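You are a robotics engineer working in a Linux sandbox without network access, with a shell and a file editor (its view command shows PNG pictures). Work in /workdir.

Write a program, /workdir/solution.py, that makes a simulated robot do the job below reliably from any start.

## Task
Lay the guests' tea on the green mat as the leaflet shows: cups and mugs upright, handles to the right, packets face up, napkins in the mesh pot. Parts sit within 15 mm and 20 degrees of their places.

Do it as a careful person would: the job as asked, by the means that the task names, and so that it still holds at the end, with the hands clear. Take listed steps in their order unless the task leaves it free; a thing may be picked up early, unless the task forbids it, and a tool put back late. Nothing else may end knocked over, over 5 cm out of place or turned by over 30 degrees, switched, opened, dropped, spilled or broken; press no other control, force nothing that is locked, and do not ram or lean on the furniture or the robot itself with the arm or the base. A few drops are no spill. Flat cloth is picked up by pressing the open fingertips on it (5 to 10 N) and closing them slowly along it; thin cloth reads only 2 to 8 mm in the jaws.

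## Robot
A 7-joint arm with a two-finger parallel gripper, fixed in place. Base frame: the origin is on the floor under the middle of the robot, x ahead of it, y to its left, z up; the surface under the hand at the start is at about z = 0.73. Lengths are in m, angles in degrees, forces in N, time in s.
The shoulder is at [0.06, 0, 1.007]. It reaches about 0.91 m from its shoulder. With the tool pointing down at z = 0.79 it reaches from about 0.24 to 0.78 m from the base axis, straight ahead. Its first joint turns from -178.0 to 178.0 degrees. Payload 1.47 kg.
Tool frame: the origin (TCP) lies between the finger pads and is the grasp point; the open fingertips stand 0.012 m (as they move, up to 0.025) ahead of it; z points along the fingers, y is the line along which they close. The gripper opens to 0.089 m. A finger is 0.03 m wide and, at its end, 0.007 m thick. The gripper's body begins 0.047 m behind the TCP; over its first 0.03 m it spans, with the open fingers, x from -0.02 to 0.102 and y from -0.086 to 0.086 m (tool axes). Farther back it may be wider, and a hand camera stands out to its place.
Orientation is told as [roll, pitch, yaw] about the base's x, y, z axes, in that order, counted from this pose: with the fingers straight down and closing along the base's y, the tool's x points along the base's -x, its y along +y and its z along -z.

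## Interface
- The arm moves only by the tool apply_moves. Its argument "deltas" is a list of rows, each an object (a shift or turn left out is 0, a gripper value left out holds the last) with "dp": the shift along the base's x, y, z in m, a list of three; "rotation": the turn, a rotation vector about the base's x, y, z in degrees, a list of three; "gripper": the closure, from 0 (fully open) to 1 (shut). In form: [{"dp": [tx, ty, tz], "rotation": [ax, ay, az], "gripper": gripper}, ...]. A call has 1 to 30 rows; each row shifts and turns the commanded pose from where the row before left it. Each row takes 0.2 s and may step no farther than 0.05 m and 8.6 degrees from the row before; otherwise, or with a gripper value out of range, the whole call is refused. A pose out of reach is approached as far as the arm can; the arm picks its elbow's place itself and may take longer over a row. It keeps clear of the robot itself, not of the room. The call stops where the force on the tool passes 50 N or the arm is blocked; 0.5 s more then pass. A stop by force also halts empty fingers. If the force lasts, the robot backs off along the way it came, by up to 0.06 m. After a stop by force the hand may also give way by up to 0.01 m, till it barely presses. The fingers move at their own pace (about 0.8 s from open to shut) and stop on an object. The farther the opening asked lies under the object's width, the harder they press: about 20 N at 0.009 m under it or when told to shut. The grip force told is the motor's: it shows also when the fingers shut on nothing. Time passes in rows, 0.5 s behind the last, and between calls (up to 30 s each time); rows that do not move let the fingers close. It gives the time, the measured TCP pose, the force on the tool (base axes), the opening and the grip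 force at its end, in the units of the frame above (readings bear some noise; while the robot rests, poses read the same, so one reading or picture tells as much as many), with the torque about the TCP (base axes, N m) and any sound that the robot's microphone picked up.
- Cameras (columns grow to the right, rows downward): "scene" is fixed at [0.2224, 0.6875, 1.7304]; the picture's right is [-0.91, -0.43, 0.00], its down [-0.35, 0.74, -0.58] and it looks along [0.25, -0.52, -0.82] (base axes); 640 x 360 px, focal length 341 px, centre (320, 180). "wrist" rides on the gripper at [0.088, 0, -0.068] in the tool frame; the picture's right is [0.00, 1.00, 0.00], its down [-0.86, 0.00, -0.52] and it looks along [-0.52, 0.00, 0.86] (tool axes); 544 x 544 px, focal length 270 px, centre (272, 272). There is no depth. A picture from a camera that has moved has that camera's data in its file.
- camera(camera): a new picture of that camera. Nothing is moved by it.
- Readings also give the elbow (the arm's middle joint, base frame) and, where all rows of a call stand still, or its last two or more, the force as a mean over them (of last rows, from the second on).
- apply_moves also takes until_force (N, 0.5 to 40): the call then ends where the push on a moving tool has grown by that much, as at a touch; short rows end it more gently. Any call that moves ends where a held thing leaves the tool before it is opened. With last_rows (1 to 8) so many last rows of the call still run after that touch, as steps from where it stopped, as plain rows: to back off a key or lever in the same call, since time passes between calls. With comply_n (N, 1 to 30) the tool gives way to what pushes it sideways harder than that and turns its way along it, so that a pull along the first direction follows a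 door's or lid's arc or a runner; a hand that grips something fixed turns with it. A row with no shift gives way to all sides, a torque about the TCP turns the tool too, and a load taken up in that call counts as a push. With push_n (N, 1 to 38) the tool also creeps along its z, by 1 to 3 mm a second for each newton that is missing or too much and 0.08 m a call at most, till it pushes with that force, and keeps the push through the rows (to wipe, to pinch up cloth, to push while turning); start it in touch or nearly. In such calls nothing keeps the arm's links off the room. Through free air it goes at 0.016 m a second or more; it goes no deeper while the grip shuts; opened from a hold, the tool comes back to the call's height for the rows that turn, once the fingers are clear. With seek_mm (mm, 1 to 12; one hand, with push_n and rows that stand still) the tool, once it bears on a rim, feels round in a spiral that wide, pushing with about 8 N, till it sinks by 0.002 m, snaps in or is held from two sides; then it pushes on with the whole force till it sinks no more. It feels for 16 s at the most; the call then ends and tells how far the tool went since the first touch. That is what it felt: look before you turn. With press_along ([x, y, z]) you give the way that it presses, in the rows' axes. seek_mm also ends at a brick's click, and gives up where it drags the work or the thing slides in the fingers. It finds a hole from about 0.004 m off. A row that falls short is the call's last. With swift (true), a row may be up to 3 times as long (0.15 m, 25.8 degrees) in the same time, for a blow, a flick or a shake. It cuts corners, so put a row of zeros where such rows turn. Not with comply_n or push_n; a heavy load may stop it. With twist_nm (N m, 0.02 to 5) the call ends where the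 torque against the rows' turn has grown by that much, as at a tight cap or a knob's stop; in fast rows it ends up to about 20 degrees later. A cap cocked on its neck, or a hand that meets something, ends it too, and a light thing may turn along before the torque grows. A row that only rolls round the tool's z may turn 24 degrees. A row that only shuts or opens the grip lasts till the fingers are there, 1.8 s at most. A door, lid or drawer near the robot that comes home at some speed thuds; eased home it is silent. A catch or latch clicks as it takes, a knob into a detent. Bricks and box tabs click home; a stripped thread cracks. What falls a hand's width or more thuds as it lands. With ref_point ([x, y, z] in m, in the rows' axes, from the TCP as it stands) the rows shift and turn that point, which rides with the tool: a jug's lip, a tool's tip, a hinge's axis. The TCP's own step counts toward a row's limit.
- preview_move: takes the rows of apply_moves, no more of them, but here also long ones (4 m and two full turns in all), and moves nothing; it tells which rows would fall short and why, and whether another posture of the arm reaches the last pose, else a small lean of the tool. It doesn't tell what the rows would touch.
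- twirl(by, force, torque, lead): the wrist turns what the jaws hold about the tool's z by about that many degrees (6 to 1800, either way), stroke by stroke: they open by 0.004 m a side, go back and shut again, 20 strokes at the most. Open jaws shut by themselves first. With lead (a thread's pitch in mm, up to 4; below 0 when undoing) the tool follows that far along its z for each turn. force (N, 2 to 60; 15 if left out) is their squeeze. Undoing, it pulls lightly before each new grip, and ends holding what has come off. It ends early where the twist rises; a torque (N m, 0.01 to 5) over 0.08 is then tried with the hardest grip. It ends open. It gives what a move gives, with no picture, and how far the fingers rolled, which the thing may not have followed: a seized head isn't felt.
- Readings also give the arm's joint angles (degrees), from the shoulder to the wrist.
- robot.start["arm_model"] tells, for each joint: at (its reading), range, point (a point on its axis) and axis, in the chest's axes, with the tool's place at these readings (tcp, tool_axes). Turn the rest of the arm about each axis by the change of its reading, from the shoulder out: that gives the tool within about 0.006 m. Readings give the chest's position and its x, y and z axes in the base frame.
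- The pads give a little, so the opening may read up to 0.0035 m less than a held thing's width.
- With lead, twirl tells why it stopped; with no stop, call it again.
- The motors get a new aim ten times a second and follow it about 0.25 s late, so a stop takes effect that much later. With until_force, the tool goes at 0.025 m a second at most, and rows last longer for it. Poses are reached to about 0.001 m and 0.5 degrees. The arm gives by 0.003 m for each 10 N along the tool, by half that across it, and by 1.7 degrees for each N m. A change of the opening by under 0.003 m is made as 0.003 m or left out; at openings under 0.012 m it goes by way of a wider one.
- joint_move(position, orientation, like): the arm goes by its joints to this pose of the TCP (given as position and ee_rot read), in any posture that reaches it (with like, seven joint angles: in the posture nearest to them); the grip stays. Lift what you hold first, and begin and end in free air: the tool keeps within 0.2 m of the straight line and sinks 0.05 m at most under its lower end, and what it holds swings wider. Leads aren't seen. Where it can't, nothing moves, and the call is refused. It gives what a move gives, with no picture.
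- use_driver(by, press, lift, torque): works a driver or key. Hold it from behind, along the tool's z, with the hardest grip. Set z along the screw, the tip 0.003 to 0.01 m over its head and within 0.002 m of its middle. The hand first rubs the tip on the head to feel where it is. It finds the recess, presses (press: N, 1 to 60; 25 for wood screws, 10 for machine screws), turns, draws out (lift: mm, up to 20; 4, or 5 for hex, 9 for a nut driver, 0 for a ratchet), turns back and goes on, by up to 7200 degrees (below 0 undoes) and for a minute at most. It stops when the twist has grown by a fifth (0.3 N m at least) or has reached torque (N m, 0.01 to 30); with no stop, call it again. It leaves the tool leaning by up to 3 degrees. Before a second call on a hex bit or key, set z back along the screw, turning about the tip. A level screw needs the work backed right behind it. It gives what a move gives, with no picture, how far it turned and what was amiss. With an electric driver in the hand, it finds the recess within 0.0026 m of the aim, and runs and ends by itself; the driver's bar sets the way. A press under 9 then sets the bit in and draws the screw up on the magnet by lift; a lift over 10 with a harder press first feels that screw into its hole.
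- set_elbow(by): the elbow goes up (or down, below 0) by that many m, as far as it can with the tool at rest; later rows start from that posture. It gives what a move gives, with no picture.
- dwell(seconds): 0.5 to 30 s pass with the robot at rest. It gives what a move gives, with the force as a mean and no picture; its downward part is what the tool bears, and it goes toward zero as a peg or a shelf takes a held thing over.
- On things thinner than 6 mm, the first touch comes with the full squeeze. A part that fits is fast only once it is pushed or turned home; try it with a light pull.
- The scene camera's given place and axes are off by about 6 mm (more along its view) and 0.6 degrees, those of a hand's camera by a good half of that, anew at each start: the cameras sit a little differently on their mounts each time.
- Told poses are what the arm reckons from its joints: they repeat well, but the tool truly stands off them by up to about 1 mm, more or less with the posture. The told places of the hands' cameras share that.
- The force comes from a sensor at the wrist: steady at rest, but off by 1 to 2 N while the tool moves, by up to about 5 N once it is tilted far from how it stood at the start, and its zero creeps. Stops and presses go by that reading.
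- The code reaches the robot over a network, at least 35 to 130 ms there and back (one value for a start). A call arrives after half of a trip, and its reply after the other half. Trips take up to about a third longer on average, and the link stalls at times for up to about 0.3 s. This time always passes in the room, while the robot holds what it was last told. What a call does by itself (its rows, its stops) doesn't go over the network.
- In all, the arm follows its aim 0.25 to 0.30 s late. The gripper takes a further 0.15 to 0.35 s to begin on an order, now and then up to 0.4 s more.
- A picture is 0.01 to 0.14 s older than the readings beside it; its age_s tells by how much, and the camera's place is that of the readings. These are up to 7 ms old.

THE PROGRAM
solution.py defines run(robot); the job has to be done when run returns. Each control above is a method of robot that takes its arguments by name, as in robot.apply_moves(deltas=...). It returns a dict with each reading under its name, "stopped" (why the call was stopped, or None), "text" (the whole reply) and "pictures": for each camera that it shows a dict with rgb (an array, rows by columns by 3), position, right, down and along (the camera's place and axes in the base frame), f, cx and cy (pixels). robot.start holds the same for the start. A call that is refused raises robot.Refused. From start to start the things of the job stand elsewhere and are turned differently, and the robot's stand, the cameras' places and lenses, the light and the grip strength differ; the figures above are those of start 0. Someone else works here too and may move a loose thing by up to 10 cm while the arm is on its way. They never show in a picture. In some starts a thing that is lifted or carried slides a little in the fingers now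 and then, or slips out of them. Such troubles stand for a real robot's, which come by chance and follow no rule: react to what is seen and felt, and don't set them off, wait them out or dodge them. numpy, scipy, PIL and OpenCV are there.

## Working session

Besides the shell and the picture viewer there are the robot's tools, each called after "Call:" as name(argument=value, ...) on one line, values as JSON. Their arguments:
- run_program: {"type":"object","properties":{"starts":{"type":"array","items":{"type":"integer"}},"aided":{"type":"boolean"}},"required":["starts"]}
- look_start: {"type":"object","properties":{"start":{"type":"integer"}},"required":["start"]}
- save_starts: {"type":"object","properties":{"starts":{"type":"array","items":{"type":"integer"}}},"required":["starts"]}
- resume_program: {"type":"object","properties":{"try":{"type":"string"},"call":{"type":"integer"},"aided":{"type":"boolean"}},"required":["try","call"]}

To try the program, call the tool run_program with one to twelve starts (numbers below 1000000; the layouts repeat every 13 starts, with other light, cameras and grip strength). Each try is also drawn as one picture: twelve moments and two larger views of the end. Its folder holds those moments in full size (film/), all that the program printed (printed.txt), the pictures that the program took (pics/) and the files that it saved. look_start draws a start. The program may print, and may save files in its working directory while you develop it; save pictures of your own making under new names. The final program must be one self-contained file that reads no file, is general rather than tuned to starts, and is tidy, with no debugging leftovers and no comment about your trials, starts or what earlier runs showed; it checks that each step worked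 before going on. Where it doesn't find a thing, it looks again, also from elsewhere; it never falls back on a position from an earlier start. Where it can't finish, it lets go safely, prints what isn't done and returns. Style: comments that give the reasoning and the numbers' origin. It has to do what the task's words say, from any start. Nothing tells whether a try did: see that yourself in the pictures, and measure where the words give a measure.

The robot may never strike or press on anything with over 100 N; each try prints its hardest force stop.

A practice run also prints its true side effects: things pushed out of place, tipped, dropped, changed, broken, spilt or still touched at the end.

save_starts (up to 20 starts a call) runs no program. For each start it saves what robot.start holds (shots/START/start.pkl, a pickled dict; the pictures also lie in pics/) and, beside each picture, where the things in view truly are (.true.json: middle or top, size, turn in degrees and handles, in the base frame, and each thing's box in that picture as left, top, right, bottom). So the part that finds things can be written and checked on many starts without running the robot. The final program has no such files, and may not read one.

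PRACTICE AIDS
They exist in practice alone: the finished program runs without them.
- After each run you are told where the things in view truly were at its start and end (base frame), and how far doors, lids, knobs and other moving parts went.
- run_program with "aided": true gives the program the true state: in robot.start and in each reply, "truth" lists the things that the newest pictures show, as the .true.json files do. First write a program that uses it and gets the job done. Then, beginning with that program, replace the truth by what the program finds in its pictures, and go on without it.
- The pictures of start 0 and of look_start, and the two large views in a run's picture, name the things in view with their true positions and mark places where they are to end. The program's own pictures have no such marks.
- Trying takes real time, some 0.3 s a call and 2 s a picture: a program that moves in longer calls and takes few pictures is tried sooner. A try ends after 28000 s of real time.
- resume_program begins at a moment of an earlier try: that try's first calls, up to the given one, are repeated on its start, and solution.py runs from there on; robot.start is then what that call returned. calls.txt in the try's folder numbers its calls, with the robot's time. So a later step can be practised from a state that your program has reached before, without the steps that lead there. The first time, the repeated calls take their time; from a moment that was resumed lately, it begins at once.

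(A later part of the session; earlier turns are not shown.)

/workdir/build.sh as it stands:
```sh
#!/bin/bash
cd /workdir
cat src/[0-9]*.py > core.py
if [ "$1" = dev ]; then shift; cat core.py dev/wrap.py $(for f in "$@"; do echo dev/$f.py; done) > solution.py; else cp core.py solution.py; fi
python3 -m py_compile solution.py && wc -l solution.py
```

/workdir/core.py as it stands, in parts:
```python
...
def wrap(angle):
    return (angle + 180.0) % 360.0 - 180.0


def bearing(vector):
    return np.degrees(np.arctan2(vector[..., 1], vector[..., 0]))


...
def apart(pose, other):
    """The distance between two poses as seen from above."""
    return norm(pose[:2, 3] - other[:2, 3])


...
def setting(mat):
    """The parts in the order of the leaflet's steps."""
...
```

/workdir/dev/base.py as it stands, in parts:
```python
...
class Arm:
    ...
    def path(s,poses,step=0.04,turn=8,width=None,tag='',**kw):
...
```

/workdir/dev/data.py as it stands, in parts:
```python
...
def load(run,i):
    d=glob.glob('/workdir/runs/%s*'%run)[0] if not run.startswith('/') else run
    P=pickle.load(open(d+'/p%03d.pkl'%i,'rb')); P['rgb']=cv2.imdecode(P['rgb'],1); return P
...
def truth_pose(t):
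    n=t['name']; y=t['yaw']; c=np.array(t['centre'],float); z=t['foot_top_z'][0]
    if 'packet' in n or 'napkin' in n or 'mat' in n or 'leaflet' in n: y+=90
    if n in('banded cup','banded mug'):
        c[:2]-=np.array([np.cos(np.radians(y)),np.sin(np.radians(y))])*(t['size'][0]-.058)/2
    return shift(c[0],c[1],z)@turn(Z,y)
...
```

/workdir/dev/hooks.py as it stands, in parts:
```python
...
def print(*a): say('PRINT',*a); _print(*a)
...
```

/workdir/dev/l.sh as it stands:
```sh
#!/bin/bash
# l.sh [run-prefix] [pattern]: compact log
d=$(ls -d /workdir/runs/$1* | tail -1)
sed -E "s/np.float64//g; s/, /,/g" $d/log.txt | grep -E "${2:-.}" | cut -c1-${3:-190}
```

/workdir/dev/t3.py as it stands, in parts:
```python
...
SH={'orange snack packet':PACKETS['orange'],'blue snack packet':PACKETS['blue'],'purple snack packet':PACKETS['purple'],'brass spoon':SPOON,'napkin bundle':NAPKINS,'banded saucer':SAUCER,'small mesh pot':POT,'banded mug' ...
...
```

Call:
run_program(starts=[39,40,41,42,43,44,45,46,47,48,49,51], aided=true)

```text
start 39: the program ran to its end; ended at 1282 s after 678 calls; force stops 0; side effects: none; picture: runs/020_start39/film.png
truly, at the start (base frame, m): banded saucer middle [0.387, -0.179, 0.74], turned -131.0 degrees; banded cup middle [0.37, 0.491, 0.762], turned -168.0 degrees; banded mug middle [0.476, 0.503, 0.77], turned -168.0 degrees; brass spoon middle [0.465, 0.272, 0.737], turned 135.0 degrees; banded saucer middle [0.386, -0.351, 0.74], turned -64.0 degrees; banded cup middle [0.38, 0.399, 0.762], turned -177.0 degrees; banded mug middle [0.487, 0.411, 0.77], turned -177.0 degrees; brass spoon middle [0.66, 0.597, 0.733], turned 6.0 degrees; orange snack packet middle [0.544, -0.282, 0.741], turned -96.0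 degrees; purple snack packet middle [0.594, -0.363, 0.741], turned 91.0 degrees; blue snack packet middle [0.558, -0.186, 0.741], turned -82.0 degrees; small mesh pot middle [0.747, 0.397, 0.774], turned 27.0 degrees; napkin bundle middle [0.753, -0.231, 0.739], turned 0.0 degrees; green tea mat middle [0.477, 0.085, 0.732], turned -90.0 degrees; tea setting leaflet middle [0.77, 0.083, 0.863], turned -95.0 degrees
truly, at the end (base frame, m): banded saucer middle [0.4, 0.224, 0.744], turned -160.0 degrees; banded cup middle [0.401, 0.211, 0.766], turned -85.0 degrees; banded mug middle [0.56, 0.238, 0.77], turned -91.0 degrees; brass spoon middle [0.399, -0.094, 0.737], turned 0.0 degrees; banded saucer middle [0.404, -0.02, 0.744], turned -34.0 degrees; banded cup middle [0.405, -0.032, 0.766], turned -88.0 degrees; banded mug middle [0.563, -0.081, 0.77], turned -92.0 degrees; brass spoon middle [0.397, 0.151, 0.737], turned 0.0 degrees; orange snack packet middle [0.559, 0.161, 0.745], turned -90.0 degrees; purple snack packet middle [0.559, 0.085, 0.745], turned -90.0 degrees; blue snack packet middle [0.56, 0.01, 0.745], turned -90.0 degrees; small mesh pot middle [0.432, 0.085, 0.778], turned 58.0 degrees; napkin bundle middle [0.433, 0.083, 0.796], turned 91.0 degrees; green tea mat middle [0.477, 0.085, 0.732], turned -90.0 degrees; tea setting leaflet middle [0.77, 0.083, 0.863], turned -95.0 degrees; cup tray middle [0.433, 0.452, 0.738], turned -84.0 degrees
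truly, parts that move: yellow mailer right inner wall turns from 90 (shut) to 0 (open) degrees: 0 at the start, 0 to 0 on the way, 0 at the end; yellow mailer right lid wing turns from 90 (shut) to 0 (open) degrees: 0 at the start, 0 to 0 on the way, 0 at the end

start 40: the program ran to its end; ended at 1337 s after 712 calls; force stops 0; side effects: none; picture: runs/020_start40/film.png
truly, at the start (base frame, m): banded saucer middle [0.327, -0.25, 0.74], turned 180.0 degrees; banded cup middle [0.308, 0.443, 0.762], turned -172.0 degrees; banded mug middle [0.415, 0.446, 0.77], turned -172.0 degrees; brass spoon middle [0.784, 0.28, 0.733], turned 166.0 degrees; banded saucer middle [0.32, -0.4, 0.74], turned 152.0 degrees; banded cup middle [0.311, 0.351, 0.762], turned 179.0 degrees; banded mug middle [0.418, 0.354, 0.77], turned 179.0 degrees; brass spoon middle [0.39, 0.183, 0.737], turned 85.0 degrees; orange snack packet middle [0.492, -0.308, 0.741], turned -88.0 degrees; purple snack packet middle [0.491, -0.41, 0.741], turned -90.0 degrees; blue snack packet middle [0.504, -0.223, 0.741], turned -89.0 degrees; small mesh pot middle [0.579, 0.309, 0.774], turned 166.0 degrees; napkin bundle middle [0.628, -0.34, 0.739], turned -13.0 degrees; green tea mat middle [0.427, 0.035, 0.732], turned -90.0 degrees
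truly, at the end (base frame, m): banded saucer middle [0.352, 0.173, 0.744], turned 90.0 degrees; banded cup middle [0.351, 0.161, 0.766], turned -95.0 degrees; banded mug middle [0.511, 0.187, 0.77], turned -89.0 degrees; brass spoon middle [0.348, 0.103, 0.737], turned 0.0 degrees; banded saucer middle [0.351, -0.073, 0.744], turned 166.0 degrees; banded cup middle [0.351, -0.085, 0.766], turned -88.0 degrees; banded mug middle [0.512, -0.129, 0.77], turned -88.0 degrees; brass spoon middle [0.351, -0.144, 0.737], turned 0.0 degrees; orange snack packet middle [0.51, 0.11, 0.745], turned -90.0 degrees; purple snack packet middle [0.51, 0.035, 0.745], turned -90.0 degrees; blue snack packet middle [0.51, -0.04, 0.745], turned -90.0 degrees; small mesh pot middle [0.383, 0.034, 0.778], turned 166.0 degrees; napkin bundle middle [0.381, 0.033, 0.796], turned -90.0 degrees; green tea mat middle [0.427, 0.035, 0.732], turned -90.0 degrees; tea setting leaflet middle [0.74, 0.01, 0.863], turned -99.0 degrees; cup tray middle [0.368, 0.399, 0.738], turned -88.0 degrees
truly, parts that move: yellow mailer right inner wall turns from 90 (shut) to 0 (open) degrees: 0 at the start, 0 to 0 on the way, 0 at the end; yellow mailer right front ear turns from 90 (shut) to 0 (open) degrees: -0 at the start, -0 to -0 on the way, -0 at the end

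start 41: the program ran to its end; ended at 1414 s after 721 calls; force stops 0; side effects: none; picture: runs/020_start41/film.png
truly, at the start (base frame, m): banded saucer middle [0.324, -0.21, 0.74], turned 168.0 degrees; banded cup middle [0.316, 0.457, 0.762], turned -174.0 degrees; banded mug middle [0.423, 0.457, 0.77], turned -174.0 degrees; brass spoon middle [0.528, 0.197, 0.737], turned 160.0 degrees; banded saucer middle [0.326, -0.366, 0.74], turned 60.0 degrees; banded cup middle [0.316, 0.365, 0.762], turned 177.0 degrees; banded mug middle [0.423, 0.365, 0.77], turned 177.0 degrees; brass spoon middle [0.729, 0.415, 0.736], turned -177.0 degrees; orange snack packet middle [0.477, -0.266, 0.741], turned -90.0 degrees; purple snack packet middle [0.502, -0.355, 0.741], turned -100.0 degrees; blue snack packet middle [0.504, -0.175, 0.741], turned -87.0 degrees; small mesh pot middle [0.559, 0.371, 0.774], turned 173.0 degrees; napkin bundle middle [0.694, -0.246, 0.739], turned 32.0 degrees; green tea mat middle [0.427, 0.085, 0.732], turned -90.0 degrees; tea setting leaflet middle [0.716, 0.126, 0.863], turned -91.0 degrees; cup tray middle [0.374, 0.411, 0.738], turned -90.0 degrees
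truly, at the end (base frame, m): banded saucer middle [0.35, 0.224, 0.744], turned 153.0 degrees; banded cup middle [0.349, 0.213, 0.766], turned -94.0 degrees; banded mug middle [0.51, 0.238, 0.77], turned -91.0 degrees; brass spoon middle [0.352, -0.093, 0.737], turned 0.0 degrees; banded saucer middle [0.352, -0.019, 0.744], turned 106.0 degrees; banded cup middle [0.35, -0.03, 0.766], turned -93.0 degrees; banded mug middle [0.513, -0.081, 0.77], turned -90.0 degrees; brass spoon middle [0.348, 0.153, 0.737], turned 0.0 degrees; orange snack packet middle [0.506, 0.161, 0.745], turned -87.0 degrees; purple snack packet middle [0.51, 0.086, 0.745], turned -90.0 degrees; blue snack packet middle [0.51, 0.011, 0.745], turned -90.0 degrees; small mesh pot middle [0.381, 0.085, 0.778], turned 173.0 degrees; napkin bundle middle [0.383, 0.084, 0.796], turned 90.0 degrees; green tea mat middle [0.427, 0.085, 0.732], turned -90.0 degrees; tea setting leaflet middle [0.716, 0.126, 0.863], turned -91.0 degrees; cup tray middle [0.374, 0.411, 0.738], turned -90.0 degrees
truly, parts that move: yellow mailer right inner wall turns from 90 (shut) to 0 (open) degrees: 0 at the start, 0 to 0 on the way, 0 at the end
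mishap fetch spoon | the arm stopped (stopped in row 8: the held thing left the t
mishap fetch mug | the arm stopped (stopped in row 6: the held thing left the t

start 42: the program ran to its end; ended at 1282 s after 657 calls; force stops 0; side effects: none; picture: runs/020_start42/film.png
truly, at the start (base frame, m): banded saucer middle [0.345, -0.268, 0.74], turned -121.0 degrees; banded cup middle [0.32, 0.4, 0.762], turned -169.0 degrees; banded mug middle [0.427, 0.408, 0.77], turned -169.0 degrees; brass spoon middle [0.666, 0.346, 0.733], turned -115.0 degrees; banded saucer middle [0.314, -0.433, 0.74], turned 41.0 degrees; banded cup middle [0.327, 0.308, 0.762], turned -178.0 degrees; banded mug middle [0.434, 0.317, 0.77], turned -178.0 degrees; brass spoon middle [0.499, 0.116, 0.737], turned -126.0 degrees; orange snack packet middle [0.506, -0.366, 0.741], turned -88.0 degrees; purple snack packet middle [0.483, -0.451, 0.741], turned -84.0 degrees; blue snack packet middle [0.499, -0.289, 0.741], turned -89.0 degrees; small mesh pot middle [0.573, 0.278, 0.774], turned -176.0 degrees; napkin bundle middle [0.662, -0.337, 0.739], turned -26.0 degrees; green tea mat middle [0.427, -0.015, 0.732], turned -90.0 degrees; tea setting leaflet middle [0.702, 0.003, 0.863], turned -90.0 degrees
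truly, at the end (base frame, m): banded saucer middle [0.352, 0.125, 0.744], turned -151.0 degrees; banded cup middle [0.353, 0.112, 0.766], turned -89.0 degrees; banded mug middle [0.512, 0.136, 0.77], turned -91.0 degrees; brass spoon middle [0.349, 0.05, 0.737], turned 0.0 degrees; banded saucer middle [0.352, -0.122, 0.744], turned 41.0 degrees; banded cup middle [0.351, -0.133, 0.766], turned -92.0 degrees; banded mug middle [0.513, -0.182, 0.77], turned -87.0 degrees; brass spoon middle [0.35, -0.194, 0.737], turned 0.0 degrees; orange snack packet middle [0.507, 0.059, 0.745], turned -90.0 degrees; purple snack packet middle [0.51, -0.015, 0.745], turned -90.0 degrees; blue snack packet middle [0.51, -0.09, 0.745], turned -90.0 degrees; small mesh pot middle [0.381, -0.016, 0.778], turned -176.0 degrees; napkin bundle middle [0.381, -0.018, 0.796], turned -90.0 degrees; green tea mat middle [0.427, -0.015, 0.732], turned -90.0 degrees; tea setting leaflet middle [0.702, 0.003, 0.863], turned -90.0 degrees; cup tray middle [0.381, 0.359, 0.738], turned -85.0 degrees
truly, parts that move: yellow mailer right inner wall turns from 90 (shut) to 0 (open) degrees: 0 at the start, 0 to 0 on the way, 0 at the end; yellow mailer right front ear turns from 90 (shut) to 0 (open) degrees: -0 at the start, -0 to -0 on the way, -0 at the end
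mishap fetch blue packet | the fingers met something

start 43: the program ran to its end; ended at 1303 s after 692 calls; force stops 0; side effects: none; picture: runs/020_start43/film.png
truly, at the start (base frame, m): banded saucer middle [0.34, -0.147, 0.74], turned 180.0 degrees; banded cup middle [0.317, 0.515, 0.762], turned -172.0 degrees; banded mug middle [0.424, 0.518, 0.77], turned -172.0 degrees; brass spoon middle [0.475, 0.236, 0.737], turned -160.0 degrees; banded saucer middle [0.346, -0.291, 0.74], turned -128.0 degrees; banded cup middle [0.32, 0.423, 0.762], turned 179.0 degrees; banded mug middle [0.427, 0.426, 0.77], turned 179.0 degrees; brass spoon middle [0.397, 0.307, 0.737], turned 178.0 degrees; orange snack packet middle [0.507, -0.209, 0.741], turned -92.0 degrees; purple snack packet middle [0.522, -0.315, 0.741], turned -90.0 degrees; blue snack packet middle [0.504, -0.123, 0.741], turned -89.0 degrees; small mesh pot middle [0.766, 0.422, 0.774], turned 92.0 degrees; napkin bundle middle [0.722, -0.177, 0.739], turned 27.0 degrees; cup tray middle [0.376, 0.471, 0.738], turned -88.0 degrees; green tea mat middle [0.427, 0.135, 0.732], turned -90.0 degrees; spoon rest middle [0.561, 0.529, 0.735], turned -90.0 degrees
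truly, at the end (base frame, m): banded saucer middle [0.351, 0.276, 0.744], turned 136.0 degrees; banded cup middle [0.352, 0.265, 0.766], turned -87.0 degrees; banded mug middle [0.513, 0.29, 0.77], turned -88.0 degrees; brass spoon middle [0.352, -0.044, 0.737], turned -1.0 degrees; banded saucer middle [0.352, 0.029, 0.744], turned -114.0 degrees; banded cup middle [0.352, 0.017, 0.766], turned -88.0 degrees; banded mug middle [0.513, -0.029, 0.77], turned -90.0 degrees; brass spoon middle [0.352, 0.203, 0.737], turned 0.0 degrees; orange snack packet middle [0.51, 0.21, 0.745], turned -90.0 degrees; purple snack packet middle [0.509, 0.135, 0.745], turned -90.0 degrees; blue snack packet middle [0.51, 0.061, 0.745], turned -90.0 degrees; small mesh pot middle [0.382, 0.134, 0.778], turned 32.0 degrees; napkin bundle middle [0.382, 0.133, 0.796], turned 90.0 degrees; green tea mat middle [0.427, 0.135, 0.732], turned -90.0 degrees; tea setting leaflet middle [0.719, 0.125, 0.863], turned -93.0 degrees; cup tray middle [0.376, 0.471, 0.738], turned -88.0 degrees

start 44: the program ran to its end; ended at 1311 s after 665 calls; force stops 0; side effects: none; picture: runs/020_start44/film.png
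truly, at the start (base frame, m): banded saucer middle [0.328, -0.231, 0.74], turned -111.0 degrees; banded cup middle [0.326, 0.446, 0.762], turned 178.0 degrees; banded mug middle [0.432, 0.43, 0.77], turned 178.0 degrees; brass spoon middle [0.76, 0.398, 0.733], turned -108.0 degrees; banded saucer middle [0.31, -0.386, 0.74], turned -180.0 degrees; banded cup middle [0.313, 0.354, 0.762], turned 169.0 degrees; banded mug middle [0.419, 0.339, 0.77], turned 169.0 degrees; brass spoon middle [0.554, 0.223, 0.737], turned -150.0 degrees; orange snack packet middle [0.485, -0.306, 0.741], turned -86.0 degrees; purple snack packet middle [0.49, -0.407, 0.741], turned -96.0 degrees; blue snack packet middle [0.504, -0.223, 0.741], turned -89.0 degrees; small mesh pot middle [0.573, 0.319, 0.774], turned -178.0 degrees; napkin bundle middle [0.679, -0.321, 0.739], turned -24.0 degrees; cup tray middle [0.377, 0.392, 0.738], turned -98.0 degrees; spoon rest middle [0.561, 0.429, 0.735], turned -90.0 degrees; green tea mat middle [0.427, 0.035, 0.732], turned -90.0 degrees
truly, at the end (base frame, m): banded saucer middle [0.351, 0.18, 0.744], turned -141.0 degrees; banded cup middle [0.351, 0.168, 0.766], turned -90.0 degrees; banded mug middle [0.51, 0.188, 0.77], turned -94.0 degrees; brass spoon middle [0.346, 0.102, 0.737], turned 0.0 degrees; banded saucer middle [0.353, -0.068, 0.744], turned 179.0 degrees; banded cup middle [0.354, -0.079, 0.766], turned -88.0 degrees; banded mug middle [0.513, -0.13, 0.77], turned -92.0 degrees; brass spoon middle [0.352, -0.144, 0.737], turned 0.0 degrees; orange snack packet middle [0.509, 0.11, 0.745], turned -90.0 degrees; purple snack packet middle [0.51, 0.035, 0.745], turned -90.0 degrees; blue snack packet middle [0.51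, -0.04, 0.745], turned -90.0 degrees; small mesh pot middle [0.382, 0.035, 0.778], turned -178.0 degrees; napkin bundle middle [0.381, 0.033, 0.796], turned 90.0 degrees; green tea mat middle [0.427, 0.035, 0.732], turned -90.0 degrees; tea setting leaflet middle [0.737, 0.013, 0.863], turned -96.0 degrees; cup tray middle [0.377, 0.392, 0.738], turned -98.0 degrees
truly, parts that move: yellow mailer right inner wall turns from 90 (shut) to 0 (open) degrees: 0 at the start, 0 to 0 on the way, 0 at the end; yellow mailer right front ear turns from 90 (shut) to 0 (open) degrees: -0 at the start, -0 to -0 on the way, -0 at the end
mishap fetch spoon | the arm stopped (stopped in row 4: the held thing left the t

start 45: the program ran to its end; ended at 1370 s after 698 calls; force stops 0; side effects: none; picture: runs/020_start45/film.png
truly, at the start (base frame, m): banded saucer middle [0.438, -0.217, 0.74], turned -180.0 degrees; banded cup middle [0.404, 0.462, 0.762], turned -174.0 degrees; banded mug middle [0.511, 0.462, 0.77], turned -174.0 degrees; brass spoon middle [0.448, 0.567, 0.733], turned -173.0 degrees; banded saucer middle [0.445, -0.36, 0.74], turned 101.0 degrees; banded cup middle [0.404, 0.369, 0.762], turned 177.0 degrees; banded mug middle [0.512, 0.37, 0.77], turned 177.0 degrees; brass spoon middle [0.862, 0.335, 0.733], turned -124.0 degrees; orange snack packet middle [0.61, -0.261, 0.741], turned -80.0 degrees; purple snack packet middle [0.589, -0.362, 0.741], turned -85.0 degrees; blue snack packet middle [0.599, -0.173, 0.741], turned -89.0 degrees; small mesh pot middle [0.69, 0.375, 0.774], turned -171.0 degrees; napkin bundle middle [0.767, -0.249, 0.739], turned 11.0 degrees; green tea mat middle [0.527, 0.085, 0.732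], turned -90.0 degrees; tea setting leaflet middle [0.807, 0.044, 0.863], turned -89.0 degrees
truly, at the end (base frame, m): banded saucer middle [0.451, 0.226, 0.744], turned -121.0 degrees; banded cup middle [0.452, 0.215, 0.766], turned -88.0 degrees; banded mug middle [0.611, 0.238, 0.77], turned -91.0 degrees; brass spoon middle [0.45, 0.152, 0.737], turned 0.0 degrees; banded saucer middle [0.451, -0.02, 0.744], turned 130.0 degrees; banded cup middle [0.451, -0.033, 0.766], turned -88.0 degrees; banded mug middle [0.612, -0.08, 0.77], turned -90.0 degrees; brass spoon middle [0.453, -0.094, 0.737], turned 0.0 degrees; orange snack packet middle [0.609, 0.159, 0.745], turned -90.0 degrees; purple snack packet middle [0.61, 0.084, 0.745], turned -90.0 degrees; blue snack packet middle [0.61, 0.009, 0.745], turned -90.0 degrees; small mesh pot middle [0.483, 0.083, 0.778], turned -171.0 degrees; napkin bundle middle [0.483, 0.081, 0.796], turned 90.0 degrees; green tea mat middle [0.527, 0.085, 0.732], turned -90.0 degrees; tea setting leaflet middle [0.807, 0.044, 0.863], turned -89.0 degrees; cup tray middle [0.462, 0.416, 0.738], turned -89.0 degrees
truly, parts that move: yellow mailer right inner wall turns from 90 (shut) to 0 (open) degrees: 0 at the start, 0 to 0 on the way, 0 at the end

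start 46: the program ran to its end; ended at 1241 s after 650 calls; force stops 0; side effects: none; picture: runs/020_start46/film.png
truly, at the start (base frame, m): banded saucer middle [0.348, -0.269, 0.74], turned 65.0 degrees; banded cup middle [0.328, 0.454, 0.762], turned -174.0 degrees; banded mug middle [0.435, 0.454, 0.77], turned -174.0 degrees; brass spoon middle [0.551, 0.362, 0.744], turned -83.0 degrees; banded saucer middle [0.384, -0.421, 0.74], turned 73.0 degrees; banded cup middle [0.328, 0.362, 0.762], turned 177.0 degrees; banded mug middle [0.435, 0.362, 0.77], turned 177.0 degrees; brass spoon middle [0.597, 0.518, 0.733], turned -39.0 degrees; orange snack packet middle [0.492, -0.308, 0.741], turned -88.0 degrees; purple snack packet middle [0.611, -0.413, 0.741], turned -90.0 degrees; blue snack packet middle [0.51, -0.223, 0.741], turned -88.0 degrees; small mesh pot middle [0.716, 0.319, 0.774], turned -17.0 degrees; napkin bundle middle [0.723, -0.279, 0.739], turned -28.0 degrees; green tea mat middle [0.427, 0.035, 0.732], turned -90.0 degrees; tea setting leaflet middle [0.727, 0.026, 0.863], turned -92.0 degrees
truly, at the end (base frame, m): banded saucer middle [0.352, 0.174, 0.744], turned 110.0 degrees; banded cup middle [0.353, 0.163, 0.766], turned -91.0 degrees; banded mug middle [0.512, 0.187, 0.77], turned -89.0 degrees; brass spoon middle [0.351, -0.144, 0.737], turned 0.0 degrees; banded saucer middle [0.354, -0.069, 0.744], turned 103.0 degrees; banded cup middle [0.355, -0.081, 0.766], turned -88.0 degrees; banded mug middle [0.514, -0.13, 0.77], turned -88.0 degrees; brass spoon middle [0.349, 0.102, 0.737], turned 0.0 degrees; orange snack packet middle [0.509, 0.111, 0.745], turned -90.0 degrees; purple snack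 packet middle [0.51, 0.034, 0.745], turned -90.0 degrees; blue snack packet middle [0.51, -0.04, 0.745], turned -90.0 degrees; small mesh pot middle [0.382, 0.035, 0.778], turned -47.0 degrees; napkin bundle middle [0.382, 0.035, 0.796], turned 90.0 degrees; green tea mat middle [0.427, 0.035, 0.732], turned -90.0 degrees; tea setting leaflet middle [0.727, 0.026, 0.863], turned -92.0 degrees
truly, parts that move: yellow mailer right inner wall turns from 90 (shut) to 0 (open) degrees: 0 at the start, 0 to 0 on the way, 0 at the end; yellow mailer right front ear turns from 90 (shut) to 0 (open) degrees: -0 at the start, -0 to -0 on the way, -0 at the end

start 47: the program ran to its end; ended at 1235 s after 616 calls; force stops 0; side effects: none; picture: runs/020_start47/film.png
truly, at the start (base frame, m): banded saucer middle [0.359, -0.165, 0.74], turned 178.0 degrees; banded cup middle [0.377, 0.474, 0.762], turned 180.0 degrees; banded mug middle [0.484, 0.463, 0.77], turned 180.0 degrees; brass spoon middle [0.618, 0.397, 0.744], turned -83.0 degrees; banded saucer middle [0.379, -0.323, 0.74], turned -63.0 degrees; banded cup middle [0.367, 0.383, 0.762], turned 171.0 degrees; banded mug middle [0.474, 0.372, 0.77], turned 171.0 degrees; brass spoon middle [0.68, 0.456, 0.733], turned -82.0 degrees; orange snack packet middle [0.539, -0.261, 0.741], turned -92.0 degrees; purple snack packet middle [0.574, -0.362, 0.741], turned -86.0 degrees; blue snack packet middle [0.541, -0.183, 0.741], turned -89.0 degrees; small mesh pot middle [0.749, 0.396, 0.774], turned 77.0 degrees; napkin bundle middle [0.707, -0.237, 0.739], turned -24.0 degrees; green tea mat middle [0.477, 0.085, 0.732], turned -90.0 degrees; cup tray middle [0.43, 0.423,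 0.738], turned -96.0 degrees; spoon rest middle [0.639, 0.398, 0.735], turned -83.0 degrees
truly, at the end (base frame, m): banded saucer middle [0.402, 0.222, 0.744], turned 133.0 degrees; banded cup middle [0.401, 0.208, 0.766], turned -87.0 degrees; banded mug middle [0.561, 0.238, 0.77], turned -90.0 degrees; brass spoon middle [0.399, -0.095, 0.737], turned 0.0 degrees; banded saucer middle [0.403, -0.022, 0.744], turned -64.0 degrees; banded cup middle [0.402, -0.035, 0.766], turned -90.0 degrees; banded mug middle [0.563, -0.08, 0.77], turned -90.0 degrees; brass spoon middle [0.398, 0.152, 0.737], turned 0.0 degrees; orange snack packet middle [0.559, 0.16, 0.745], turned -89.0 degrees; purple snack packet middle [0.56, 0.084, 0.745], turned -90.0 degrees; blue snack packet middle [0.56, 0.009, 0.745], turned -90.0 degrees; small mesh pot middle [0.432, 0.084, 0.778], turned 93.0 degrees; napkin bundle middle [0.431, 0.086, 0.796], turned -90.0 degrees; green tea mat middle [0.477, 0.085, 0.732], turned -90.0 degrees; tea setting leaflet middle [0.781, 0.062, 0.863], turned -94.0 degrees; cup tray middle [0.43, 0.423, 0.738], turned -96.0 degrees
truly, parts that move: yellow mailer right inner wall turns from 90 (shut) to 0 (open) degrees: 0 at the start, 0 to 0 on the way, 0 at the end
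mishap fetch spoon | the arm stopped (stopped in row 3: the held thing left the t

start 48: the program ran to its end; ended at 1279 s after 675 calls; force stops 0; side effects: none; picture: runs/020_start48/film.png
truly, at the start (base frame, m): banded saucer middle [0.488, 0.082, 0.74], turned 143.0 degrees; banded cup middle [-0.034, 0.57, 0.762], turned -135.0 degrees; banded mug middle [0.049, 0.637, 0.77], turned -135.0 degrees; brass spoon middle [0.316, 0.773, 0.733], turned -65.0 degrees; banded saucer middle [0.595, -0.027, 0.74], turned -139.0 degrees; banded cup middle [0.023, 0.498, 0.762], turned -144.0 degrees; banded mug middle [0.107, 0.565, 0.77], turned -144.0 degrees; brass spoon middle [0.218, 0.441, 0.737], turned 38.0 degrees; orange snack packet middle [0.654, 0.142, 0.741], turned -41.0 degrees; purple snack packet middle [0.726, 0.077, 0.741], turned -44.0 degrees; blue snack packet middle [0.58, 0.181, 0.741], turned -43.0 degrees; small mesh pot middle [0.255, 0.614, 0.774], turned -139.0 degrees; napkin bundle middle [0.754, 0.225, 0.739], turned 43.0 degrees; green tea mat middle [0.348, 0.327, 0.732], turned -45.0 degrees; cup tray middle [0.04, 0.571, 0.738], turned -51.0 degrees; spoon rest middle [0.164, 0.7, 0.735], turned -45.0 degrees
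truly, at the end (base frame, m): banded saucer middle [0.195, 0.371, 0.744], turned -156.0 degrees; banded cup middle [0.203, 0.364, 0.766], turned -47.0 degrees; banded mug middle [0.298, 0.495, 0.77], turned -46.0 degrees; brass spoon middle [0.247, 0.321, 0.737], turned 46.0 degrees; banded saucer middle [0.37, 0.199, 0.744], turned -124.0 degrees; banded cup middle [0.378, 0.192, 0.766], turned -43.0 degrees; banded mug middle [0.524, 0.272, 0.77], turned -46.0 degrees; brass spoon middle [0.421, 0.147, 0.737], turned 45.0 degrees; orange snack packet middle [0.353, 0.438, 0.745], turned -45.0 degrees; purple snack packet middle [0.406, 0.386, 0.745], turned -45.0 degrees; blue snack packet middle [0.459, 0.333, 0.745], turned -45.0 degrees; small mesh pot middle [0.316, 0.297, 0.778], turned -138.0 degrees; napkin bundle middle [0.315, 0.295, 0.796], turned 135.0 degrees; green tea mat middle [0.348, 0.327, 0.732], turned -45.0 degrees; tea setting leaflet middle [0.552, 0.527, 0.863], turned -42.0 degrees
truly, parts that move: yellow mailer right inner wall turns from 90 (shut) to 0 (open) degrees: 0 at the start, 0 to 0 on the way, 0 at the end; yellow mailer right front ear turns from 90 (shut) to 0 (open) degrees: -0 at the start, -0 to -0 on the way, -0 at the end; yellow mailer right wall top turns from 90 (shut) to 0 (open) degrees: 0 at the start, 0 to 0 on the way, 0 at the end

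start 49: the program ran to its end; ended at 1342 s after 709 calls; force stops 0; side effects: none; picture: runs/020_start49/film.png
truly, at the start (base frame, m): banded saucer middle [0.313, -0.208, 0.74], turned -81.0 degrees; banded cup middle [0.313, 0.44, 0.762], turned -171.0 degrees; banded mug middle [0.42, 0.445, 0.77], turned -171.0 degrees; brass spoon middle [0.512, 0.162, 0.737], turned -109.0 degrees; banded saucer middle [0.341, -0.377, 0.74], turned 56.0 degrees; banded cup middle [0.317, 0.348, 0.762], turned 180.0 degrees; banded mug middle [0.424, 0.353, 0.77], turned 180.0 degrees; brass spoon middle [0.658, 0.506, 0.733], turned -21.0 degrees; orange snack packet middle [0.495, -0.311, 0.741], turned -91.0 degrees; purple snack packet middle [0.548, -0.413, 0.741], turned -89.0 degrees; blue snack packet middle [0.482, -0.23, 0.741], turned -84.0 degrees; small mesh pot middle [0.556, 0.31, 0.774], turned -178.0 degrees; napkin bundle middle [0.597, -0.267, 0.739], turned 1.0 degrees; cup tray middle [0.373, 0.397, 0.738], turned -87.0 degrees; green tea mat middle [0.427, 0.035, 0.732], turned -90.0 degrees; spoon rest middle [0.561, 0.429, 0.735], turned -90.0 degrees
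truly, at the end (base frame, m): banded saucer middle [0.352, 0.18, 0.744], turned -52.0 degrees; banded cup middle [0.352, 0.169, 0.766], turned -91.0 degrees; banded mug middle [0.513, 0.188, 0.77], turned -88.0 degrees; brass spoon middle [0.349, -0.143, 0.737], turned 0.0 degrees; banded saucer middle [0.352, -0.071, 0.744], turned 56.0 degrees; banded cup middle [0.353, -0.081, 0.766], turned -88.0 degrees; banded mug middle [0.512, -0.13, 0.77], turned -88.0 degrees; brass spoon middle [0.351, 0.104, 0.737], turned 0.0 degrees; orange snack packet middle [0.51, 0.11, 0.745], turned -90.0 degrees; purple snack packet middle [0.51, 0.035, 0.745], turned -90.0 degrees; blue snack packet middle [0.51, -0.04, 0.745], turned -90.0 degrees; small mesh pot middle [0.383, 0.035, 0.778], turned -179.0 degrees; napkin bundle middle [0.382, 0.035, 0.796], turned -90.0 degrees; green tea mat middle [0.427, 0.035, 0.732], turned -90.0 degrees; tea setting leaflet middle [0.729, 0.039, 0.863], turned -93.0 degrees; cup tray middle [0.373, 0.397, 0.738], turned -87.0 degrees
truly, parts that move: yellow mailer right inner wall turns from 90 (shut) to 0 (open) degrees: 0 at the start, 0 to 0 on the way, 0 at the end; yellow mailer right lid wing turns from 90 (shut) to 0 (open) degrees: 0 at the start, 0 to 0 on the way, 0 at the end
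mishap fetch mug | there is no free way
mishap fetch cup | the jaws did not close on it

start 51: the program ran to its end; ended at 1350 s after 692 calls; force stops 0; side effects: none; picture: runs/020_start51/film.png
truly, at the start (base frame, m): banded saucer middle [0.321, -0.28, 0.74], turned 16.0 degrees; banded cup middle [0.321, 0.397, 0.762], turned -174.0 degrees; banded mug middle [0.428, 0.397, 0.77], turned -174.0 degrees; brass spoon middle [0.704, 0.266, 0.733], turned 161.0 degrees; banded saucer middle [0.309, -0.438, 0.74], turned 101.0 degrees; banded cup middle [0.321, 0.304, 0.762], turned 177.0 degrees; banded mug middle [0.429, 0.305, 0.77], turned 177.0 degrees; brass spoon middle [0.535, 0.129, 0.737], turned -173.0 degrees; orange snack packet middle [0.494, -0.365, 0.741], turned -90.0 degrees; purple snack packet middle [0.482, -0.456, 0.741], turned 102.0 degrees; blue snack packet middle [0.49, -0.257, 0.741], turned -102.0 degrees; small mesh pot middle [0.563, 0.267, 0.774], turned -179.0 degrees; napkin bundle middle [0.624, -0.354, 0.739], turned 9.0 degrees; green tea mat middle [0.427, -0.015, 0.732], turned -90.0 degrees; tea setting leaflet middle [0.743, -0.027, 0.863], turned -96.0 degrees
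truly, at the end (base frame, m): banded saucer middle [0.35, 0.123, 0.744], turned -1.0 degrees; banded cup middle [0.351, 0.112, 0.766], turned -90.0 degrees; banded mug middle [0.511, 0.14, 0.77], turned -92.0 degrees; brass spoon middle [0.351, 0.051, 0.737], turned 1.0 degrees; banded saucer middle [0.351, -0.122, 0.744], turned 101.0 degrees; banded cup middle [0.351, -0.132, 0.766], turned -95.0 degrees; banded mug middle [0.513, -0.179, 0.77], turned -91.0 degrees; brass spoon middle [0.353, -0.194, 0.737], turned 0.0 degrees; orange snack packet middle [0.509, 0.061, 0.745], turned -89.0 degrees; purple snack packet middle [0.512, -0.015, 0.745], turned -90.0 degrees; blue snack packet middle [0.511, -0.09, 0.745], turned -90.0 degrees; small mesh pot middle [0.383, -0.016, 0.778], turned -178.0 degrees; napkin bundle middle [0.383, -0.016, 0.796], turned 90.0 degrees; green tea mat middle [0.427, -0.015, 0.732], turned -90.0 degrees; tea setting leaflet middle [0.743, -0.027, 0.863], turned -96.0 degrees; cup tray middle [0.379, 0.351, 0.738], turned -90.0 degrees
truly, parts that move: yellow mailer right inner wall turns from 90 (shut) to 0 (open) degrees: 0 at the start, 0 to 0 on the way, 0 at the end; yellow mailer right front ear turns from 90 (shut) to 0 (open) degrees: -0 at the start, -0 to -0 on the way, -0 at the end
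mishap fetch pot | the arm stopped (stopped in row 5: the held thing left the t
```

```bash
cd /workdir; cat > dev/chk.py <<'E'
# final state from the aided truth: chk.py RUNPREFIX
import sys; sys.path.insert(0,'/workdir/dev')
from t3 import *
for d in sorted(glob.glob('/workdir/runs/%s*'%sys.argv[1])):
    f=sorted(glob.glob(d+'/p[0-9]*.pkl')); T=pickle.load(open(f[-1],'rb'))['truth']
    m=truth_pose([t for t in T if t['name']=='green tea mat'][0]); out=[]; worst=(0,0)
    for p in setting(m):
        c=[t for t in T if SH.get(t['name']) is p.shapes]
        if not c: out.append(p.name+' unseen'); continue
        t=min(c,key=lambda t:apart(truth_pose(t),p.place)); q=truth_pose(t); k=360/p.shapes[0].period
        dy=abs(wrap(k*(bearing(q[:,0])-bearing(p.place[:,0]))))/k if k<3 else 0
        if p.name=='napkins': dy=abs(wrap(2*(t['yaw']+90-bearing(p.place[:,0]))))/2
        e=apart(q,p.place)*1e3; tl=t['tilt'] if p.name!='napkins' else min(t['tilt'],180-t['tilt'])
        worst=max(worst[0],e),max(worst[1],dy)
        if e>8 or dy>8 or tl>3: out.append('%s %.0fmm %.0fdeg tilt %s'%(p.name,e,dy,t['tilt']))
    L=open(d+'/log.txt').read()
    print(d.split('/')[-1],'worst %.1f mm %.0f deg'%worst,out,'fetch',L.count('FETCH'),'mishap',L.count('PRINT mishap'),'draw',L.count('DRAW'),'mat',L.count('MAT MOVED'),'post',L.count('POSTURE')-1,'face',L.count('FACE True'),'cpu',L.strip().split()[-1], 'notdone',L.count('Not done'))
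E
./build.sh; python3 dev/chk.py 020
```

```text
1965 solution.py
020_start39 worst 4.9 mm 5 deg [] fetch 22 mishap 0 draw 1 mat 0 post 0 face 0 cpu 105 notdone 0
020_start40 worst 4.2 mm 5 deg [] fetch 22 mishap 0 draw 0 mat 1 post 0 face 0 cpu 105 notdone 0
020_start41 worst 3.5 mm 4 deg [] fetch 23 mishap 2 draw 1 mat 0 post 0 face 0 cpu 110 notdone 0
020_start42 worst 3.9 mm 3 deg [] fetch 21 mishap 1 draw 0 mat 0 post 0 face 0 cpu 99 notdone 0
020_start43 worst 2.1 mm 3 deg [] fetch 22 mishap 0 draw 0 mat 0 post 0 face 0 cpu 101 notdone 0
020_start44 worst 5.6 mm 4 deg [] fetch 22 mishap 1 draw 0 mat 2 post 0 face 0 cpu 100 notdone 0
020_start45 worst 4.1 mm 2 deg [] fetch 22 mishap 0 draw 5 mat 0 post 0 face 0 cpu 125 notdone 0
020_start46 worst 2.7 mm 2 deg [] fetch 20 mishap 0 draw 1 mat 1 post 0 face 0 cpu 100 notdone 0
020_start47 worst 7.2 mm 3 deg [] fetch 21 mishap 1 draw 1 mat 0 post 0 face 0 cpu 101 notdone 0
020_start48 worst 2.7 mm 2 deg [] fetch 21 mishap 0 draw 1 mat 1 post 0 face 0 cpu 102 notdone 0
020_start49 worst 4.0 mm 2 deg [] fetch 23 mishap 2 draw 0 mat 1 post 1 face 0 cpu 109 notdone 0
020_start51 worst 3.6 mm 5 deg [] fetch 22 mishap 1 draw 0 mat 0 post 0 face 0 cpu 100 notdone 0
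```

```bash
cd /workdir; for s in 41 42 44 47 49 51; do echo == $s; dev/l.sh 020_start$s 'LOOK|FETCH|DELIVER|PRINT|DRAW|Error' 110 | grep -B3 -A4 mishap; done
```

```text
== 41
LOOK spoon 0 (0.101 0.112 0.000 160) ERR [-1.1  0.3] dyaw 0 tilt 0 foot 0.734
FETCH spoon [ 0.004 -0.     0.025] yaw 180 lean 0
DELIVER (0.175 -0.293 -0.004 -90)
PRINT mishap fetch spoon | the arm stopped (stopped in row 8: the held thing left the t
LOOK orange packet 0 (0.047 -0.353 -0.004 1) ERR [-0.5 -1.8] dyaw 2 tilt 0 foot 0.730
FETCH orange packet [0.    0.    0.024] yaw 0 lean 0
DELIVER (0.082 0.075 0.000 -0)
LOOK orange packet 0 (0.082 0.074 0.000 3) ERR [-0.7 -0.6] dyaw 3 tilt 0 foot 0.734
--
FETCH mug [0.006 0.    0.047] yaw -0 lean 30
DELIVER (-0.107 0.146 0.029 120)
DELIVER (-0.104 0.140 0.036 3)
PRINT mishap fetch mug | the arm stopped (stopped in row 6: the held thing left the t
LOOK mug 2 (-0.121 0.132 0.000 122) ERR [-12.6  23.7] dyaw -90 tilt 90 foot 0.728
FETCH mug [-0.019  0.     0.046] yaw -0 lean 30
DELIVER (0.002 -0.341 0.058 63)
LOOK mug 0 (0.030 -0.340 -0.004 -13) ERR [-0.5  0.1] dyaw 0 tilt 0 foot 0.730
== 42
LOOK purple packet 0 (0.082 -0.000 0.000 -1) ERR [ 0.6 -0.2] dyaw -1 tilt 0 foot 0.734
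LOOK blue packet 0 (0.071 -0.275 -0.004 1) ERR [ 0.3 -1.7] dyaw 0 tilt 0 foot 0.730
FETCH blue packet [0.    0.    0.024] yaw 0 lean 0
PRINT mishap fetch blue packet | the fingers met something
LOOK blue packet 0 (0.011 -0.328 -0.004 -0) ERR [ 0.  -1.4] dyaw 1 tilt 0 foot 0.730
FETCH blue packet [0.    0.    0.024] yaw 0 lean 0
DELIVER (0.082 -0.075 0.000 0)
LOOK blue packet 0 (0.083 -0.074 0.000 -2) ERR [1.3 0. ] dyaw -2 tilt 0 foot 0.734
== 44
LOOK spoon 0 (0.104 -0.292 -0.004 -136) ERR [-1.4 -1.1] dyaw -0 tilt 0 foot 0.730
FETCH spoon [-0.045  0.     0.028] yaw -0 lean 15
DELIVER (-0.075 -0.178 0.000 0)
PRINT mishap fetch spoon | the arm stopped (stopped in row 4: the held thing left the t
LOOK spoon 0 (0.107 -0.290 -0.004 -137) ERR [-0.3  0.3] dyaw -0 tilt 0 foot 0.730
FETCH spoon [-0.045  0.     0.028] yaw -0 lean 15
DELIVER (-0.075 -0.178 0.000 0)
LOOK spoon 0 (-0.074 -0.177 0.000 1) ERR [1.8 0.6] dyaw 1 tilt 0 foot 0.734
== 47
DRAW spoon False
FETCH spoon [-0.031 -0.001  0.029] yaw -15 lean 30
DELIVER (0.007 -0.293 -0.004 -90)
PRINT mishap fetch spoon | the arm stopped (stopped in row 3: the held thing left the t
LOOK spoon 0 (0.198 0.369 -0.004 -89) ERR [-2.3 -0.9] dyaw -0 tilt 0 foot 0.730
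FETCH spoon [-0.029 -0.     0.029] yaw 180 lean 30
DELIVER (0.103 -0.317 -0.004 -135)
LOOK spoon 0 (0.103 -0.318 -0.004 -134) ERR [-2.2 -1.3] dyaw 0 tilt 0 foot 0.730
== 49
FETCH mug [0.006 0.    0.047] yaw -0 lean 30
DELIVER (-0.034 0.145 0.029 -30)
DELIVER (-0.040 0.149 0.036 -147)
PRINT mishap fetch mug | there is no free way
DELIVER (-0.065 0.163 0.000 -30)
LOOK mug 2 (-0.044 0.149 0.000 -30) ERR [ 19.2 -14.9] dyaw -90 tilt 90 foot 0.728
FETCH mug [-0.019  0.     0.046] yaw -0 lean 30
DELIVER (-0.080 0.138 0.062 123)
--
DELIVER (-0.042 -0.380 0.027 93)
LOOK cup 0 (-0.020 -0.368 -0.004 17) ERR [0.5 0.7] dyaw 2 tilt 0 foot 0.730
FETCH cup [-0.    -0.     0.044] yaw 180 lean 0
PRINT mishap fetch cup | the jaws did not close on it
LOOK cup 0 (0.037 -0.309 -0.004 15) ERR [0.7 1.1] dyaw 1 tilt 0 foot 0.730
FETCH cup [0.    0.    0.044] yaw 0 lean 0
DELIVER (-0.076 0.145 0.005 -90)
LOOK cup 0 (-0.075 0.145 0.005 -88) ERR [0.  0.3] dyaw 3 tilt 0 foot 0.738
== 51
LOOK pot 0 (0.138 0.280 -0.004 -1) ERR [-0.1 -1.4] dyaw 0 tilt 0 foot 0.730
FETCH pot [0.    0.    0.073] yaw 0 lean 0
DELIVER (-0.045 0.000 0.000 0)
PRINT mishap fetch pot | the arm stopped (stopped in row 5: the held thing left the t
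LOOK pot 0 (0.134 0.281 -0.004 -1) ERR [-0.5 -0.7] dyaw 0 tilt 0 foot 0.730
FETCH pot [0.    0.    0.073] yaw 0 lean 0
DELIVER (-0.045 0.000 0.000 0)
LOOK pot 0 (-0.044 -0.001 0.000 -1) ERR [ 0.4 -1. ] dyaw 0 tilt 0 foot 0.734
```

```bash
cd /workdir; for s in 40 44 46 48 49; do echo == $s; dev/l.sh 020_start$s 'LOOK|MAT|pic' 110 | grep -B2 -A1 MAT; done; for s in 39 41 45 46 48; do echo == $s; dev/l.sh 020_start$s 'LOOK|DRAW|FETCH' 110 | grep -B1 -A1 DRAW; done
```

```text
== 40
  #399 pic 41 look cup
  #403 pic 42 final
MAT MOVED [0.4261 0.0345 0.7345] 0.2
LOOK cup 1 (-0.103 0.317 -0.004 177) ERR [0.1 0.1] dyaw -2 tilt 180 foot 0.734
== 44
  #356 pic 41 look cup
  #361 pic 42 final
MAT MOVED [0.4274 0.0344 0.7344] 0.3
LOOK cup 1 (-0.102 0.318 -0.004 171) ERR [ 0.1 -0. ] dyaw 2 tilt 180 foot 0.734
--
  #516 pic 52 look spoon
  #520 pic 53 final
MAT MOVED [0.4268 0.0344 0.7344] 0.2
LOOK spoon 0 (0.104 -0.292 -0.004 -136) ERR [-1.4 -1.1] dyaw -0 tilt 0 foot 0.730
== 46
  #356 pic 38 look cup
  #360 pic 39 final
MAT MOVED [0.4282 0.0349 0.7329] 0.4
LOOK cup 1 (-0.086 0.328 -0.004 178) ERR [0.7 1.2] dyaw 2 tilt 180 foot 0.734
== 48
  #228 pic 28 look mug
  #234 pic 29 final
MAT MOVED [0.348  0.3269 0.7339] 45.4
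LOOK mug 1 (0.024 0.431 -0.004 -179) ERR [0.5 0.5] dyaw 2 tilt 180 foot 0.734
== 49
  #538 pic 52 look cup
  #541 pic 53 final
MAT MOVED [0.4267 0.0356 0.7341] -0.1
  #544 pic 54 final
== 39
LOOK spoon 0 (0.188 0.511 -0.004 7) ERR [0.2 0.5] dyaw 1 tilt 0 foot 0.730
DRAW spoon False
FETCH spoon [-0.043  0.     0.028] yaw 0 lean 45
== 41
LOOK spoon 0 (0.084 0.038 0.000 180) ERR [-1.7  0.2] dyaw 1 tilt 0 foot 0.734
DRAW spoon True
LOOK spoon 0 (0.084 0.031 0.000 171) ERR [-1.7 -0.1] dyaw 1 tilt 0 foot 0.734
== 45
LOOK spoon 0 (0.337 0.251 -0.004 -123) ERR [0.9 1.3] dyaw 1 tilt 0 foot 0.730
DRAW spoon False
DRAW spoon False
LOOK pot 0 (0.163 0.290 -0.004 -0) ERR [-0.6 -0.6] dyaw 0 tilt 0 foot 0.730
--
LOOK spoon 0 (0.336 0.251 -0.004 -123) ERR [0.6 0.6] dyaw 1 tilt 0 foot 0.730
DRAW spoon True
LOOK spoon 0 (0.312 0.263 -0.004 -114) ERR [0.6 0.4] dyaw 1 tilt 0 foot 0.730
DRAW spoon True
LOOK spoon 0 (0.252 0.271 -0.004 -111) ERR [-1.4 -0.6] dyaw -1 tilt 0 foot 0.730
--
LOOK napkins 1 (0.240 -0.333 -0.004 -80) ERR [0.1 0.6] dyaw -1 tilt 90 foot 0.730
DRAW napkins True
LOOK napkins 1 (0.215 -0.333 -0.004 100) ERR [0.4 0.1] dyaw 0 tilt 90 foot 0.730
== 46
LOOK spoon 0 (0.174 0.482 -0.004 -39) ERR [ 2.1 -0.3] dyaw 1 tilt 0 foot 0.730
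DRAW spoon True
LOOK spoon 0 (0.107 0.486 -0.004 -39) ERR [1.5 0.4] dyaw 0 tilt 0 foot 0.730
== 48
LOOK spoon 0 (0.294 0.335 -0.004 -111) ERR [ 0.3 -1.4] dyaw -0 tilt 0 foot 0.730
DRAW spoon True
LOOK spoon 0 (0.271 0.363 -0.004 -111) ERR [-0.1 -0.8] dyaw -1 tilt 0 foot 0.730
```

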